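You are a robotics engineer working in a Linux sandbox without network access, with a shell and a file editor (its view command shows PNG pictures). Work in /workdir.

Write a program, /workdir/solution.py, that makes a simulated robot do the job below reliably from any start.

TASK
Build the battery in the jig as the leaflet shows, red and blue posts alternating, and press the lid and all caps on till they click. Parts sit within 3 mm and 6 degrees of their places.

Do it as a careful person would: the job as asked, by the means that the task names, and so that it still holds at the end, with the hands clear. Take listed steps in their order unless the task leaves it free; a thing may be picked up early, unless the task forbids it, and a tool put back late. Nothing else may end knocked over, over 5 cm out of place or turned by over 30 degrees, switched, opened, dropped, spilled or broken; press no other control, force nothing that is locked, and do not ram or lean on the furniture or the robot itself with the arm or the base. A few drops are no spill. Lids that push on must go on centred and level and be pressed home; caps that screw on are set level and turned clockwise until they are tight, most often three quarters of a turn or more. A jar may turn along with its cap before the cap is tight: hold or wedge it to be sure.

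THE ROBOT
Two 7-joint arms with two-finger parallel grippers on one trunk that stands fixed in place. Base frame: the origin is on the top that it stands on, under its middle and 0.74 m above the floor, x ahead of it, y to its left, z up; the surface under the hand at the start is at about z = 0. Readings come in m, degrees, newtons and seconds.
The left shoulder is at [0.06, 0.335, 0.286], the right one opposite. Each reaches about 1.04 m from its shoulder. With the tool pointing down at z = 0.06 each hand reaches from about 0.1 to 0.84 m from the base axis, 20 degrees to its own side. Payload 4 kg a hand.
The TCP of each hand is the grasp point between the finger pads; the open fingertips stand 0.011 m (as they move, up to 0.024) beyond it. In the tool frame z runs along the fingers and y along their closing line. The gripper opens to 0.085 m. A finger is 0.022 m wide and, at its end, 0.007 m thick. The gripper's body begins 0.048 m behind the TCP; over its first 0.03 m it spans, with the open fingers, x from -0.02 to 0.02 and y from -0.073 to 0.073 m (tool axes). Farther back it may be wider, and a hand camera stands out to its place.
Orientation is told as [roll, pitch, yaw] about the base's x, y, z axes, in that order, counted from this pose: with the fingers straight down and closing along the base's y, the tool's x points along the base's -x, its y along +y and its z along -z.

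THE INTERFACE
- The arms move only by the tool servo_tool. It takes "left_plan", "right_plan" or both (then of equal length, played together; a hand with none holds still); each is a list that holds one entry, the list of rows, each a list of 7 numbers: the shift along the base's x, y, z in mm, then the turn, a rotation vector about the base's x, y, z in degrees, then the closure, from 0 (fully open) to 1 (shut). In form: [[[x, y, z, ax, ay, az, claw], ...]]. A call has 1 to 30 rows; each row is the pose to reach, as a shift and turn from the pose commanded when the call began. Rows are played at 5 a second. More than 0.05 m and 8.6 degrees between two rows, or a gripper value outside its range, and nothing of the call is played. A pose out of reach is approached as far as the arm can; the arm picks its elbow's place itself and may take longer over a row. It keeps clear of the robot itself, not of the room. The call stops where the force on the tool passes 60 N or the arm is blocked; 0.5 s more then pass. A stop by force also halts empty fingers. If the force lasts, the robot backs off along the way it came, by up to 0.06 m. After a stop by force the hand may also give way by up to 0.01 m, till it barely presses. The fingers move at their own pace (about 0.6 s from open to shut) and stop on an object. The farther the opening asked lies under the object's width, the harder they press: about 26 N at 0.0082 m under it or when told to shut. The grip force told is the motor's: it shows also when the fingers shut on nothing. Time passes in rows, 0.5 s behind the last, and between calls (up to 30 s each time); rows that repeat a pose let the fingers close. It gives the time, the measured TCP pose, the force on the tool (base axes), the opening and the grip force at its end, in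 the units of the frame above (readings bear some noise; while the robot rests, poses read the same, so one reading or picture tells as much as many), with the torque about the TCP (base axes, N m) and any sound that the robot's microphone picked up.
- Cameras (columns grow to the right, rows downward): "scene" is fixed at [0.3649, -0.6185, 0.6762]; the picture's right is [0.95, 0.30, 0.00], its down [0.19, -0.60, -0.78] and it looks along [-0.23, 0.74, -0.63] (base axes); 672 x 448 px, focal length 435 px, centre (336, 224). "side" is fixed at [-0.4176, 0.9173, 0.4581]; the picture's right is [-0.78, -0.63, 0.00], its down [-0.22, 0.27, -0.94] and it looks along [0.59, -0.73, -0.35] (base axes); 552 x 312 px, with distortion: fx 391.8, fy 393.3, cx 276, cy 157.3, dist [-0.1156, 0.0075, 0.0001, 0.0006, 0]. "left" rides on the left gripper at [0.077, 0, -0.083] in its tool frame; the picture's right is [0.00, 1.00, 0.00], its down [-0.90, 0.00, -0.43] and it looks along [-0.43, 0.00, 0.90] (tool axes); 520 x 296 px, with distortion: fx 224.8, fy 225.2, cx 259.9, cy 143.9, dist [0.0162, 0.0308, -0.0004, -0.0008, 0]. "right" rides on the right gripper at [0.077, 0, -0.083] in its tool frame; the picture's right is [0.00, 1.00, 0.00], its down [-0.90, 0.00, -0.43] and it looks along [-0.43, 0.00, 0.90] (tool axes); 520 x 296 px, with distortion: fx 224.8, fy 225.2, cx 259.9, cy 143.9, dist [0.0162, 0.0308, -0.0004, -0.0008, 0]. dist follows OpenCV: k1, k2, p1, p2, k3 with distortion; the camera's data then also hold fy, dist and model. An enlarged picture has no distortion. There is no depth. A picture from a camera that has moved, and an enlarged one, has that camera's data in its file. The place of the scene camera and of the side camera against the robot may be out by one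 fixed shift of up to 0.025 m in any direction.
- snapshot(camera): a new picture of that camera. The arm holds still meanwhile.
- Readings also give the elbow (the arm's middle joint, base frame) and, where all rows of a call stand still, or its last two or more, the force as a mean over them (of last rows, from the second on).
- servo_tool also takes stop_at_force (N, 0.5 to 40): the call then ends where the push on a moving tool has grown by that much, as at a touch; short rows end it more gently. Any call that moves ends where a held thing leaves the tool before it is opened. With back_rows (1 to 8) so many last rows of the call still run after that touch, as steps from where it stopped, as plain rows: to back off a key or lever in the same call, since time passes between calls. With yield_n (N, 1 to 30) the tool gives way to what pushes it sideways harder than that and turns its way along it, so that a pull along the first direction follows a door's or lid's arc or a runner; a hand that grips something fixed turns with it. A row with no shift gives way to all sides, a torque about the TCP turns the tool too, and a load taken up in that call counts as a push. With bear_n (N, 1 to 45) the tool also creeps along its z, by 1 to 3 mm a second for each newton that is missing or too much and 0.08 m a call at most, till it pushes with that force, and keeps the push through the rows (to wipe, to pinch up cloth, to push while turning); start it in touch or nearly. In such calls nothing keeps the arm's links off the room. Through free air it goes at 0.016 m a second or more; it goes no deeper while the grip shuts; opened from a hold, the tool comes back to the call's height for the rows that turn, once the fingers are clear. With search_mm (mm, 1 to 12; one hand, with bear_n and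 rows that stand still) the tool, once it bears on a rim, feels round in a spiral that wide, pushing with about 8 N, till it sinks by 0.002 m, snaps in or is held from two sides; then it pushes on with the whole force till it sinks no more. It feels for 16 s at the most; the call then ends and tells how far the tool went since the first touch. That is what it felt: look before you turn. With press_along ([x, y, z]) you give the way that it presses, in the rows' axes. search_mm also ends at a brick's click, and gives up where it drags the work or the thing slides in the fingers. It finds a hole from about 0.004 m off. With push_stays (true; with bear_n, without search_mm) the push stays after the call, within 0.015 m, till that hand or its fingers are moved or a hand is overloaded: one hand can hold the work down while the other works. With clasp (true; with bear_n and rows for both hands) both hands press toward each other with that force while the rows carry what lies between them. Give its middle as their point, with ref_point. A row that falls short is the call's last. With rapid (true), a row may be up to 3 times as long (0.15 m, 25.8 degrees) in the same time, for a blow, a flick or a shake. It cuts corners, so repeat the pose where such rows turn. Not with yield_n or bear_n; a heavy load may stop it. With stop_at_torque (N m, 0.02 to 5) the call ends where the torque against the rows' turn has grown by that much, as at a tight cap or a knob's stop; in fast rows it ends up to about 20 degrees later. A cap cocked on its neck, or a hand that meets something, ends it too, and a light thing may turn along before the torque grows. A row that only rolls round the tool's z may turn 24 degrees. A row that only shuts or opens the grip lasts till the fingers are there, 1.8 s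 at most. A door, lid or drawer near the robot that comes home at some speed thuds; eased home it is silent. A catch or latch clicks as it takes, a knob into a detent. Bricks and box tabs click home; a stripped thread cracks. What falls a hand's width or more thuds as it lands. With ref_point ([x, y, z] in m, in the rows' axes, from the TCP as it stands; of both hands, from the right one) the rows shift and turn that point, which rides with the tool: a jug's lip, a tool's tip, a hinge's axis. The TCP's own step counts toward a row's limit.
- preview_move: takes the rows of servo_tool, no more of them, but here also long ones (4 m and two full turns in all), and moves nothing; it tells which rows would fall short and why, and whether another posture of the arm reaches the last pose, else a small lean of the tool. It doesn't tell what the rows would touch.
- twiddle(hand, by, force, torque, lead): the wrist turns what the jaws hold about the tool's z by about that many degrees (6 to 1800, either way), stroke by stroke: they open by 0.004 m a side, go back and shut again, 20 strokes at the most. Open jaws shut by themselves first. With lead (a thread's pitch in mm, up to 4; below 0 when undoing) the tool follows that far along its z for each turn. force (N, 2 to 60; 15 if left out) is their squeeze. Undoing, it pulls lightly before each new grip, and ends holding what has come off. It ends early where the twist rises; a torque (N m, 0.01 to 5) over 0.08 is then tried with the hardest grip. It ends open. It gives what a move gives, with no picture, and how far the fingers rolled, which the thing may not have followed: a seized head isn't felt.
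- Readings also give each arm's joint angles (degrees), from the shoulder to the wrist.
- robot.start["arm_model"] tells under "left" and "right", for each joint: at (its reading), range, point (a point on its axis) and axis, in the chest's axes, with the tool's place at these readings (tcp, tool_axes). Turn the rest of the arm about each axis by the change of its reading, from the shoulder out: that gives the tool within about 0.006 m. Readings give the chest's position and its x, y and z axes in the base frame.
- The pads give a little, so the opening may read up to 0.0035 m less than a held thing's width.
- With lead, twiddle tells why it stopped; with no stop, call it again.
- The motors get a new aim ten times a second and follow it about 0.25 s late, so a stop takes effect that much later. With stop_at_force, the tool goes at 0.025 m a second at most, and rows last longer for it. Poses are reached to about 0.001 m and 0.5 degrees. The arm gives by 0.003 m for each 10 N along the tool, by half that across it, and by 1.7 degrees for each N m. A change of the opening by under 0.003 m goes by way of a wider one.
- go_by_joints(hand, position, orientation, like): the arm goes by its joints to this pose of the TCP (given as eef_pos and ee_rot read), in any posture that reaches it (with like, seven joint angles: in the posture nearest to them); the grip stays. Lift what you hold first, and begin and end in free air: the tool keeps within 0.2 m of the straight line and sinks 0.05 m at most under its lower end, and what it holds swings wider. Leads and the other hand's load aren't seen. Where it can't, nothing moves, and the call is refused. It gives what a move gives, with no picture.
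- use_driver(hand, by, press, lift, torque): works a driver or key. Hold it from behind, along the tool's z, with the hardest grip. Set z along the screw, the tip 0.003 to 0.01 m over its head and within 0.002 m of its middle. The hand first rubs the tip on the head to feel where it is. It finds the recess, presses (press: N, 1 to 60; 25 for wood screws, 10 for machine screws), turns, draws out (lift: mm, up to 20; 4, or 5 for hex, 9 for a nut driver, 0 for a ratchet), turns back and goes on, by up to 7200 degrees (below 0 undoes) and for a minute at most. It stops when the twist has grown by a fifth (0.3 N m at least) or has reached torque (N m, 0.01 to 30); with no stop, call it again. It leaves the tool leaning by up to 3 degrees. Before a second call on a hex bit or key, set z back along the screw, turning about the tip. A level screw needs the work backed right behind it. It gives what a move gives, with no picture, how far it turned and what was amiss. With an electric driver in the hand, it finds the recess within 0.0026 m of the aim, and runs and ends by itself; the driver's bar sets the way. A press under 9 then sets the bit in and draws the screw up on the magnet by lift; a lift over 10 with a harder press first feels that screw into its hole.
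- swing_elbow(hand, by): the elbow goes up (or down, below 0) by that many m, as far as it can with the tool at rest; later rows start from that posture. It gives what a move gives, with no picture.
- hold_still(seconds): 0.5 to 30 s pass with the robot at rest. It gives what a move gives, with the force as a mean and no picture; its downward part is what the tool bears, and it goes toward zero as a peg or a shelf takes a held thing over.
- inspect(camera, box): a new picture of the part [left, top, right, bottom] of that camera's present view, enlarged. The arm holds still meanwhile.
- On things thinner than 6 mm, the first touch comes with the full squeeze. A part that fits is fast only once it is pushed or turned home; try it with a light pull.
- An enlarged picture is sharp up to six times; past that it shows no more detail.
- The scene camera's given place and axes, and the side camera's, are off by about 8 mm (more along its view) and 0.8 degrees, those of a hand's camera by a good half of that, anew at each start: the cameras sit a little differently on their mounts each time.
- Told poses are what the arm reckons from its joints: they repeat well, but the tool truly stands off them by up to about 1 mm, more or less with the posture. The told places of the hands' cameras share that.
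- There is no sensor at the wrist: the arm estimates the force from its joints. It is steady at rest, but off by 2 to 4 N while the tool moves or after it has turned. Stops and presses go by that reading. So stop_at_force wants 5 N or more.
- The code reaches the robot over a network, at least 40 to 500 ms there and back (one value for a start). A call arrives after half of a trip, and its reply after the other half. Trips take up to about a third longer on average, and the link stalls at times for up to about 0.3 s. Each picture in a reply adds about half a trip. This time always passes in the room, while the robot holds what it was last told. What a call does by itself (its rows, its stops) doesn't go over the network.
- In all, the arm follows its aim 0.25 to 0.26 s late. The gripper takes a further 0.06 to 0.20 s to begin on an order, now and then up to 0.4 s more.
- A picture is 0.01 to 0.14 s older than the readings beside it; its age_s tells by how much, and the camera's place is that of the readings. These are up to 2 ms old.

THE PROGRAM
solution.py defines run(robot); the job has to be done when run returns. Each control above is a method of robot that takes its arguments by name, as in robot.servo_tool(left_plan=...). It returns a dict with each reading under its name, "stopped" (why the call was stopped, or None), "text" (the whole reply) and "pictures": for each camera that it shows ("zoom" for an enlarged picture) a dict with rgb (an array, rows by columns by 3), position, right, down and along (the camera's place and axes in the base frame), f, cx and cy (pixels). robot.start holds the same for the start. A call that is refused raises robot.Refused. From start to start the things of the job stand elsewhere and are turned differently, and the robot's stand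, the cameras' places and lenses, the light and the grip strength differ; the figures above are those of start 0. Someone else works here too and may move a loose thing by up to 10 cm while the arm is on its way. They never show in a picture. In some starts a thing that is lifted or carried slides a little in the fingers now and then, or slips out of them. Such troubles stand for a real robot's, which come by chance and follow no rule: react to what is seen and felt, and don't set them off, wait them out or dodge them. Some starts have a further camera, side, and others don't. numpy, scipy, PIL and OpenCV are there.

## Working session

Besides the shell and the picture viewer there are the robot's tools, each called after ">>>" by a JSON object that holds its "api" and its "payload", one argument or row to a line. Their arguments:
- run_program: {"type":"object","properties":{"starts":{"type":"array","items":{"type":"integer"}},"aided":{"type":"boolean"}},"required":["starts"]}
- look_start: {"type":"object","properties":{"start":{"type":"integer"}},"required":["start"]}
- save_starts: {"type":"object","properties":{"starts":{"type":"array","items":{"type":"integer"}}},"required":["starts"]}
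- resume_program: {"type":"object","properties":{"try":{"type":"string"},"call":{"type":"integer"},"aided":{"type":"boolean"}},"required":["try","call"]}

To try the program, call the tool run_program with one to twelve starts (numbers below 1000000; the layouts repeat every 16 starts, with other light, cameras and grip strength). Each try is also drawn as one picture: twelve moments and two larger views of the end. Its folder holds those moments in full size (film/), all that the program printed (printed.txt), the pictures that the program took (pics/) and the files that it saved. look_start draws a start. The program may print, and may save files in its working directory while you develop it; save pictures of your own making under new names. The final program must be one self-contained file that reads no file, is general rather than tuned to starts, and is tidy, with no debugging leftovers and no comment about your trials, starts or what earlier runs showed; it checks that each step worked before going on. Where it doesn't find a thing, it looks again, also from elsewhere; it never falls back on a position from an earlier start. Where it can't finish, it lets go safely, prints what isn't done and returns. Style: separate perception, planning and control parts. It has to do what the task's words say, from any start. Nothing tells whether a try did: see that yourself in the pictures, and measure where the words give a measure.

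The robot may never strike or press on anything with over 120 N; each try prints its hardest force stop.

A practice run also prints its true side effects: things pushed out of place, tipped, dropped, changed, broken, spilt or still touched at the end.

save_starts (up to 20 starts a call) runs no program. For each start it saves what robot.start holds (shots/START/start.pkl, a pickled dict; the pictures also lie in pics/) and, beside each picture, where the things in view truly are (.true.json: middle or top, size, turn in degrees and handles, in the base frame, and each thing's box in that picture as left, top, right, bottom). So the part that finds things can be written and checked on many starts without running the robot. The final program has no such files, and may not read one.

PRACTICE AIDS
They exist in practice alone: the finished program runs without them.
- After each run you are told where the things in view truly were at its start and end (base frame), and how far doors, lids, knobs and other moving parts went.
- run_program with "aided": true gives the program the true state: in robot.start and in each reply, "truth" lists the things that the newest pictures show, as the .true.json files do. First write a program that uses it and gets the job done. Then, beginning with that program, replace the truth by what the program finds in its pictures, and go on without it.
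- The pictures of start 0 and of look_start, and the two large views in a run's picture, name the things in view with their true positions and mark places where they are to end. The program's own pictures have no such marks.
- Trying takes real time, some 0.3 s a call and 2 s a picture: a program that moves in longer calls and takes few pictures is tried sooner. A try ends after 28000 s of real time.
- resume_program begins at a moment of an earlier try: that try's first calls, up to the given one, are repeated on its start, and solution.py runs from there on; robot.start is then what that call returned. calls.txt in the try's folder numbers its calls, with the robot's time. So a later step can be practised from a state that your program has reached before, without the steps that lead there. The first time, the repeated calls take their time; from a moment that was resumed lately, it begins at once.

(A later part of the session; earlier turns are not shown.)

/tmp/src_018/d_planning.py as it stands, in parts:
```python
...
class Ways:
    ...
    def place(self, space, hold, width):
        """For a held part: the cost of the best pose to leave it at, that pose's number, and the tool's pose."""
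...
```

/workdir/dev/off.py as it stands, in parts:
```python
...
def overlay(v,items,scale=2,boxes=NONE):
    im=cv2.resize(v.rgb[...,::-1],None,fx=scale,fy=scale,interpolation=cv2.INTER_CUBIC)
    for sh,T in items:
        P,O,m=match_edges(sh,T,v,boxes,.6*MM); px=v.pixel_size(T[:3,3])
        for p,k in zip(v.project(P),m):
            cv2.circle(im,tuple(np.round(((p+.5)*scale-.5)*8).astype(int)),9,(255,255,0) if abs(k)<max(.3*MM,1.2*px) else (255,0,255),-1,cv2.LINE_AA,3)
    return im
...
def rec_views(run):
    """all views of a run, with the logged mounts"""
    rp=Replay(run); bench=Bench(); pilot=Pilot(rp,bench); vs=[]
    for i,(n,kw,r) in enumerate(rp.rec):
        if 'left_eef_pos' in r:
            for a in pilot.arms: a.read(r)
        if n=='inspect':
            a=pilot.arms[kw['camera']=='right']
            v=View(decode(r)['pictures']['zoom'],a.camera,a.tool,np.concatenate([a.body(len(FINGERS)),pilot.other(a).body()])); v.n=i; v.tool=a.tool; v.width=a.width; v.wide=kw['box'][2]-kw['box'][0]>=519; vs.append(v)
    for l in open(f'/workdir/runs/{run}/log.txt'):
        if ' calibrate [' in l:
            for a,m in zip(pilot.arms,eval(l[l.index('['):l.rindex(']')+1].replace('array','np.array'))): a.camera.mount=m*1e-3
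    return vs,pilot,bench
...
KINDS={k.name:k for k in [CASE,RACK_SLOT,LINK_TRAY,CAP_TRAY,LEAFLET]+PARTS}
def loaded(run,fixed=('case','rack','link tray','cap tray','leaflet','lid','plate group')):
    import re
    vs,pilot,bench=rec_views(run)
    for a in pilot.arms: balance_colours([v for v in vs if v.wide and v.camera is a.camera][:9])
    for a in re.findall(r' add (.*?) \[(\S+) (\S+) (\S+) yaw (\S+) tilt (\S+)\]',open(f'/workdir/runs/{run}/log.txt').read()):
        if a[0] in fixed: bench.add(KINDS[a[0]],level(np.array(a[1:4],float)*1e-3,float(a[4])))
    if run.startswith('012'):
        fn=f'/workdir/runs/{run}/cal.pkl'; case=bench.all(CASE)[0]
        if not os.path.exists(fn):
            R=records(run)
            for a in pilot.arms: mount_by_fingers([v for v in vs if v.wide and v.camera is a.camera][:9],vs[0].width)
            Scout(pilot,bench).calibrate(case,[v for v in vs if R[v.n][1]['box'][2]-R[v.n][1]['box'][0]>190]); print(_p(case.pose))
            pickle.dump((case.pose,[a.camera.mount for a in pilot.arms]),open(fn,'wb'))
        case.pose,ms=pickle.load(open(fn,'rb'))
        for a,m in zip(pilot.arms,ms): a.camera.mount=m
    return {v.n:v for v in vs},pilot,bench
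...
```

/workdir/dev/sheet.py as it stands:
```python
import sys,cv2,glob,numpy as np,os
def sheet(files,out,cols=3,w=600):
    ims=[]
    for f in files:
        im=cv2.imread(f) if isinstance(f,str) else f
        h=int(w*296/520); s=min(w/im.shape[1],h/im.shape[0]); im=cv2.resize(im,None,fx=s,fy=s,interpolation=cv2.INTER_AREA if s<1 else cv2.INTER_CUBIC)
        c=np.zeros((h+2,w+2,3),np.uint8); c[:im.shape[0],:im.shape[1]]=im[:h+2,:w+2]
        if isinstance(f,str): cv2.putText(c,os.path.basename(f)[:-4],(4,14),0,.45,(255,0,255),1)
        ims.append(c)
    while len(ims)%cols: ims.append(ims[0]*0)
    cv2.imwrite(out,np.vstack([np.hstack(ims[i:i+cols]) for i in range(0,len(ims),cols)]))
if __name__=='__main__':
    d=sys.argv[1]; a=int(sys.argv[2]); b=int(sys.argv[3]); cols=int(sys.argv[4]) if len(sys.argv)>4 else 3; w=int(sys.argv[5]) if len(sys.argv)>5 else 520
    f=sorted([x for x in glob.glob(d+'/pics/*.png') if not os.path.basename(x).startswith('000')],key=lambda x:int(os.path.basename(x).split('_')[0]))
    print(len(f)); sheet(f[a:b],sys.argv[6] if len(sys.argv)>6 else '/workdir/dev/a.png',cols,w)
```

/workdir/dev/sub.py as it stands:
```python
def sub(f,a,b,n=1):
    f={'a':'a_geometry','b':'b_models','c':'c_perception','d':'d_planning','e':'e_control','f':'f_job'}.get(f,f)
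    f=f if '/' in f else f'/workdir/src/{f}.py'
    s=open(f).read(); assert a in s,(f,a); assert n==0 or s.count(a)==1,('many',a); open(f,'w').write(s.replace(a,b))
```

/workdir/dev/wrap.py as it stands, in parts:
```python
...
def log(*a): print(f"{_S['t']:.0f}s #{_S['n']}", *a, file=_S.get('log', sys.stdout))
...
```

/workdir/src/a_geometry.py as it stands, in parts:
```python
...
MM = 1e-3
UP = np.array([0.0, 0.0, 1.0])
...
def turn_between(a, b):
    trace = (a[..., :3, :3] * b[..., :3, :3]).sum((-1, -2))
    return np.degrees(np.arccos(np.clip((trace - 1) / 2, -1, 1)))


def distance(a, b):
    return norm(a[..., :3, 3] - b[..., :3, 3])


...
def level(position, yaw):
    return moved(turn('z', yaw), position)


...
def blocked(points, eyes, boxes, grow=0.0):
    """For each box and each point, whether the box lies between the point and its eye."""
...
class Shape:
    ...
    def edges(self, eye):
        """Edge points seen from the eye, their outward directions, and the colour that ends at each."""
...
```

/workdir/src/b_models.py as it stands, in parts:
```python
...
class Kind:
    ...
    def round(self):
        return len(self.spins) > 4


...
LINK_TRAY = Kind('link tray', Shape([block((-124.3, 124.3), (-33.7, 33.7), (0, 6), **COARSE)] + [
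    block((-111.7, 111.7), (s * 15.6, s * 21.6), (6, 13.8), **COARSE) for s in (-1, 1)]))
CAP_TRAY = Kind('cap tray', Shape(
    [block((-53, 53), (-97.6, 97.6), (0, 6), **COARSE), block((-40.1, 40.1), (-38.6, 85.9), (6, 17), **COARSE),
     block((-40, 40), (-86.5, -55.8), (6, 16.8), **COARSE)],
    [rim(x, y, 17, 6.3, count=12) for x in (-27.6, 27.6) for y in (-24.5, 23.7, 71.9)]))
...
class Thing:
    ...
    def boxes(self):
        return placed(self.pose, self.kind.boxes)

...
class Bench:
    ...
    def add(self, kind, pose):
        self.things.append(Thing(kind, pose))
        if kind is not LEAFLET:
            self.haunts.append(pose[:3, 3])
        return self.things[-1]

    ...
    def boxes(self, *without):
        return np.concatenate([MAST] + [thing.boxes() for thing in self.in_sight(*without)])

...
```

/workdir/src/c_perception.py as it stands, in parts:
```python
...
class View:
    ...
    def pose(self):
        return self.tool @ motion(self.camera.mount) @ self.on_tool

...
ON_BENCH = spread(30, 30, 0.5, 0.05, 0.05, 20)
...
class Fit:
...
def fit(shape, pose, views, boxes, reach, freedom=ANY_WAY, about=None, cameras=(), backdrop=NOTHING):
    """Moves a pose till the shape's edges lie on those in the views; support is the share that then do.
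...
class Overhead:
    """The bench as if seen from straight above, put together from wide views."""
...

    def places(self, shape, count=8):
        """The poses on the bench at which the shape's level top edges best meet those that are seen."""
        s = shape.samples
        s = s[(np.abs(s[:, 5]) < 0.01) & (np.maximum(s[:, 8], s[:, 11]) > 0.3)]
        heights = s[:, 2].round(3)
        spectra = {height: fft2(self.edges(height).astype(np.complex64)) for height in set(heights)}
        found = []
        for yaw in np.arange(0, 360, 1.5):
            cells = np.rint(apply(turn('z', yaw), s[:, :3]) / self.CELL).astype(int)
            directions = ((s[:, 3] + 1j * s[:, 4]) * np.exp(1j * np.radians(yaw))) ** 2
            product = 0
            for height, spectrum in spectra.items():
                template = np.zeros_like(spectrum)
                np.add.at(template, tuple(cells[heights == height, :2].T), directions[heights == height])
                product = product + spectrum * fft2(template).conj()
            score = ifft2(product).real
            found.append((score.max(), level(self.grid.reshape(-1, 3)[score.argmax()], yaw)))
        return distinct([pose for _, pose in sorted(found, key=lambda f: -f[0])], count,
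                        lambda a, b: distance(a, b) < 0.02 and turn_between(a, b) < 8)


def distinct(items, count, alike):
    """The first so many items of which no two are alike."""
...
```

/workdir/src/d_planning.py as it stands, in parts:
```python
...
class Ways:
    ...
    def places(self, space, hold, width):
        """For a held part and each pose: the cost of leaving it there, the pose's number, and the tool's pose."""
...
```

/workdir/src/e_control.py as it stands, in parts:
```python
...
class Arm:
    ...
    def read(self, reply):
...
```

View /tmp/a.png

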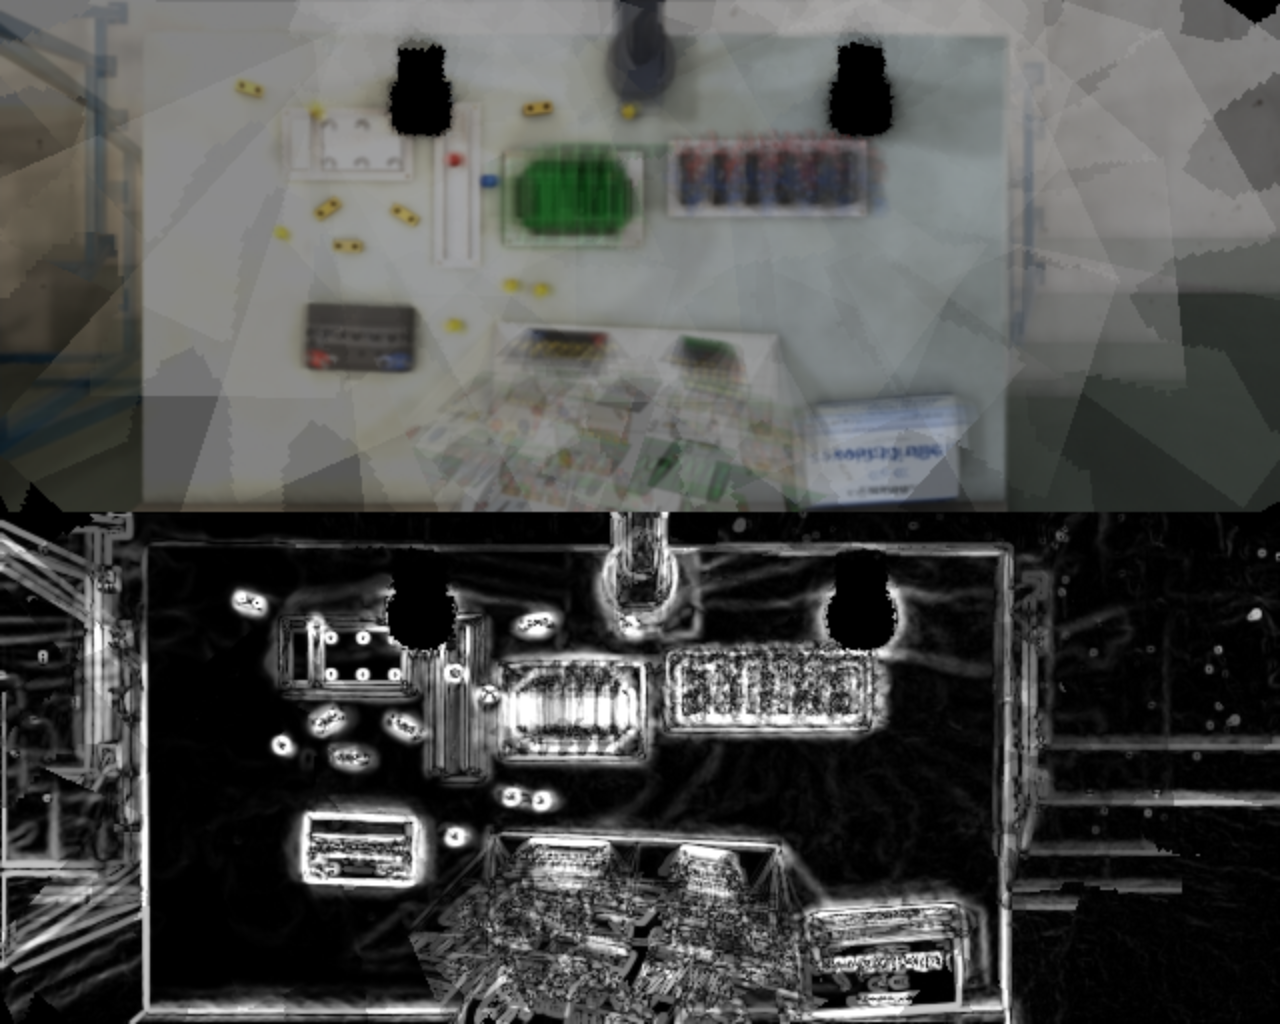

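```bash
cd /workdir && python3 - <<'E'
exec(open('dev/sub.py').read())
sub('c','''    def places(self, shape, count=8):
        """The poses on the bench at which the shape's level top edges best meet those that are seen."""
''','''    def places(self, shape, boxes, count=6):
        """Scores and poses at which the shape's level top edges best meet those that are seen beside the boxes."""
''')
sub('c','''        spectra = {height: fft2(self.edges(height).astype(np.complex64)) for height in set(heights)}
''','''        points = self.grid.reshape(-1, 3)
        free = ~np.any([blocked(points, points + UP, piece[None]) for piece in boxes], 0).reshape(self.grid.shape[:2])
        spectra = {height: fft2((self.edges(height) * free).astype(np.complex64)) for height in set(heights)}
''')
sub('c','''            found.append((score.max(), level(self.grid.reshape(-1, 3)[score.argmax()], yaw)))
        return distinct([pose for _, pose in sorted(found, key=lambda f: -f[0])], count,
                        lambda a, b: distance(a, b) < 0.02 and turn_between(a, b) < 8)
''','''            found.append(Fit(level(points[score.argmax()], yaw), score.max() / len(s)))
        return distinct(sorted(found, key=lambda place: -place.support), count,
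                        lambda a, b: distance(a.pose, b.pose) < 0.02 and turn_between(a.pose, b.pose) < 8)
''')
E
cat > dev/t17.py <<'E'
import sys; sys.path.insert(0,'dev')
from off import *
for run in sys.argv[1:]:
    V,pilot,bench=loaded(run,('case','leaflet','lid','plate group')); W=[v for v in V.values() if v.wide and v.n<60]
    bench.things=bench.things[:9]
    l=[l for l in open(f'runs/{run}/log.txt') if ' calibrate [' in l][0]
    for a,m in zip(pilot.arms,eval(l[l.index('['):l.rindex(']')+1].replace('array','np.array'))): a.camera.mount=m*1e-3
    for kind in (LINK_TRAY,CAP_TRAY):
        ps=Overhead(W).places(kind.shape,bench.boxes()); ps=distinct(ps,3,lambda a,b: distance(a.pose,b.pose)<.02)
        fs=[fit(kind.shape,p.pose,W,bench.boxes(),6*MM,ON_BENCH) for p in ps]
        print(run[4:],kind.name[:4],*[f'| {(p.pose[:2,3]*1e3).round()} {p.support:.2f} {f.support:.2f}' for p,f in zip(ps,fs)],flush=True)
        bench.add(kind,fs[0].pose)
E
(python3 dev/t17.py 019_start{17,18,21,26} 021_start{19,20,23,24,25,27} > /tmp/o1 & python3 dev/t17.py 021_start{28,30} 024_start{16,22,29,31,33,34,37,42} > /tmp/o2; wait; cat /tmp/o1 /tmp/o2)
```

```text
start17 link | [ 183. -177.] 0.50 0.93
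start17 cap  | [ 120. -339.] 0.49 0.96 | [ 234. -840.] 0.23 0.44 | [ 183. -840.] 0.22 0.40
start18 link | [180. -24.] 0.42 0.96
start18 cap  | [ 120. -192.] 0.55 0.95 | [ 120. -144.] 0.37 0.81
start21 link | [ 180. -276.] 0.53 0.95
start21 cap  | [ 120. -441.] 0.53 0.95 | [ 123. -393.] 0.32 0.84 | [603. 375.] 0.22 0.52
start26 link | [ 180. -375.] 0.42 0.94 | [513. 273.] 0.32 0.61
start26 cap  | [ 120. -540.] 0.60 0.96 | [600. 294.] 0.19 0.54 | [ 270. -669.] 0.18 0.47
start19 link | [ 180. -276.] 0.43 0.92
start19 cap  | [ 120. -438.] 0.52 0.95 | [ 123. -393.] 0.28 0.86 | [603. 375.] 0.24 0.56
start20 link | [183.  24.] 0.44 0.97
start20 cap  | [ 120. -141.] 0.54 0.95 | [120. -93.] 0.36 0.80
start23 link | [ 183. -375.] 0.39 0.90
start23 cap  | [ 120. -540.] 0.52 0.94 | [600. 279.] 0.22 0.58 | [168. 141.] 0.19 0.63
start24 link | [180.  24.] 0.51 0.96
start24 cap  | [ 120. -141.] 0.57 0.97 | [ 378. -210.] 0.19 0.63
start25 link | [ 180. -273.] 0.39 0.88
start25 cap  | [ 120. -438.] 0.49 0.90 | [603. 375.] 0.24 0.58 | [ 348. -516.] 0.22 0.60
start27 link | [180.  24.] 0.48 0.96
start27 cap  | [ 120. -141.] 0.53 0.93 | [171. 444.] 0.19 0.60
start28 link | [ 180. -375.] 0.41 0.95
start28 cap  | [ 120. -540.] 0.56 0.97 | [603. 279.] 0.20 0.55 | [ 336. -510.] 0.19 0.52
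start30 link | [ 180. -276.] 0.39 0.93
start30 cap  | [ 120. -441.] 0.52 0.95 | [600. 387.] 0.19 0.55
start16 link | [180.  24.] 0.44 0.94 | [ 630. -327.] 0.23 0.36
start16 cap  | [ 120. -141.] 0.51 0.95 | [ 318. -183.] 0.25 0.62 | [120. -93.] 0.24 0.82
start22 link | [ 183. -375.] 0.45 0.94 | [513. 258.] 0.31 0.57
start22 cap  | [ 120. -540.] 0.55 0.97 | [ 339. -564.] 0.24 0.73
start29 link | [ 183. -276.] 0.45 0.94
start29 cap  | [ 123. -441.] 0.49 0.94 | [ 123. -393.] 0.36 0.85 | [ 390. -450.] 0.20 0.58
start31 link | [ 183. -375.] 0.51 0.96 | [ 186. -405.] 0.36 0.64
start31 cap  | [ 120. -540.] 0.63 0.97 | [ 240. -513.] 0.20 0.63
start33 link | [ 183. -174.] 0.55 0.94
start33 cap  | [ 120. -339.] 0.52 0.96 | [ 240. -837.] 0.22 0.41 | [171. 246.] 0.21 0.62
start34 link | [180. -24.] 0.48 0.97
start34 cap  | [ 117. -189.] 0.52 0.97 | [ 120. -141.] 0.40 0.84
start37 link | [513. 372.] 0.28 0.55 | [ 180. -276.] 0.27 0.71 | [ 177. -783.] 0.25 0.44
start37 cap  | [ 120. -441.] 0.34 0.77 | [ 120. -393.] 0.33 0.70 | [603. 375.] 0.23 0.47
start42 link | [ 183. -375.] 0.47 0.94
start42 cap  | [ 120. -540.] 0.61 0.98
```

```bash
cd /workdir && grep "calibrate\|find_case\|find_marked" runs/024_start37/log.txt | head -8 | cut -c1-200; grep "calibrate\|find_case\|find_marked" runs/024_start29/log.txt | head -6 | cut -c1-200; python3 - <<'E'
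import sys; sys.path.insert(0,'dev')
from off import *
V,pilot,bench=loaded('024_start37'); W=[v for v in V.values() if v.wide and v.n<60]
print([a.camera.gain for a in pilot.arms])
items=[(LINK_TRAY.shape,level([.18,-.275,0],0)),(CAP_TRAY.shape,level([.12,-.44,0],0))]
sheet([v.rgb[...,::-1] for v in (W[0],W[11],W[13])]+[overlay(v,items,1) for v in (W[0],W[11],W[13])],'/tmp/a.png',3,520)
E
```

```text
63s #46 find_case [200.4 -98.4 2.1 yaw -0.1 tilt 0.0] 0.89 cpu 4.2
63s #46 calibrate [array([ 6.1 ,  1.84, -7.35, -1.21,  0.53, -2.37]), array([ 2.21,  3.13, -2.02, -4.67,  3.76,  2.11])] 
63s #46 find_marked leaflet [0.92] cpu 0.8
63s #46 find_marked plate group [0.92, 0.92, 0.91, 0.91, 0.91, 0.9] cpu 8.0
63s #46 find_marked lid [0.96] cpu 1.2
189s #116 calibrate [array([ 6.1 ,  1.84, -7.35,  0.82,  0.88,  0.58]), array([ 2.21,  3.13, -2.02, -6.23,  7.47,  3.94])] cpu 0.8
300s #155 find_marked plate group [0.89] cpu 0.7
450s #214 find_marked plate group [0.87] cpu 1.0
75s #48 find_case [201.7 -97.5 0.1 yaw -0.3 tilt 0.0] 0.97 cpu 3.6
75s #48 calibrate [array([ 0.66, -0.51, -0.59, 10.82,  6.45, -7.61]), array([ 6.83, -2.12, -5.69,  6.58, -1.08, -0.12])] 
75s #48 find_marked leaflet [0.94] cpu 0.7
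75s #48 find_marked plate group [0.92, 0.92, 0.92, 0.91, 0.91, 0.89] cpu 9.1
75s #48 find_marked lid [0.97] cpu 1.0
210s #121 calibrate [array([ 0.66, -0.51, -0.59, 12.34,  9.19, -5.36]), array([ 6.83, -2.12, -5.69,  9.77,  0.85,  0.46])] cpu 0.8
[array([0.8794, 0.9162, 1.0057]), array([0.6863, 0.6863, 0.689 ])]
```

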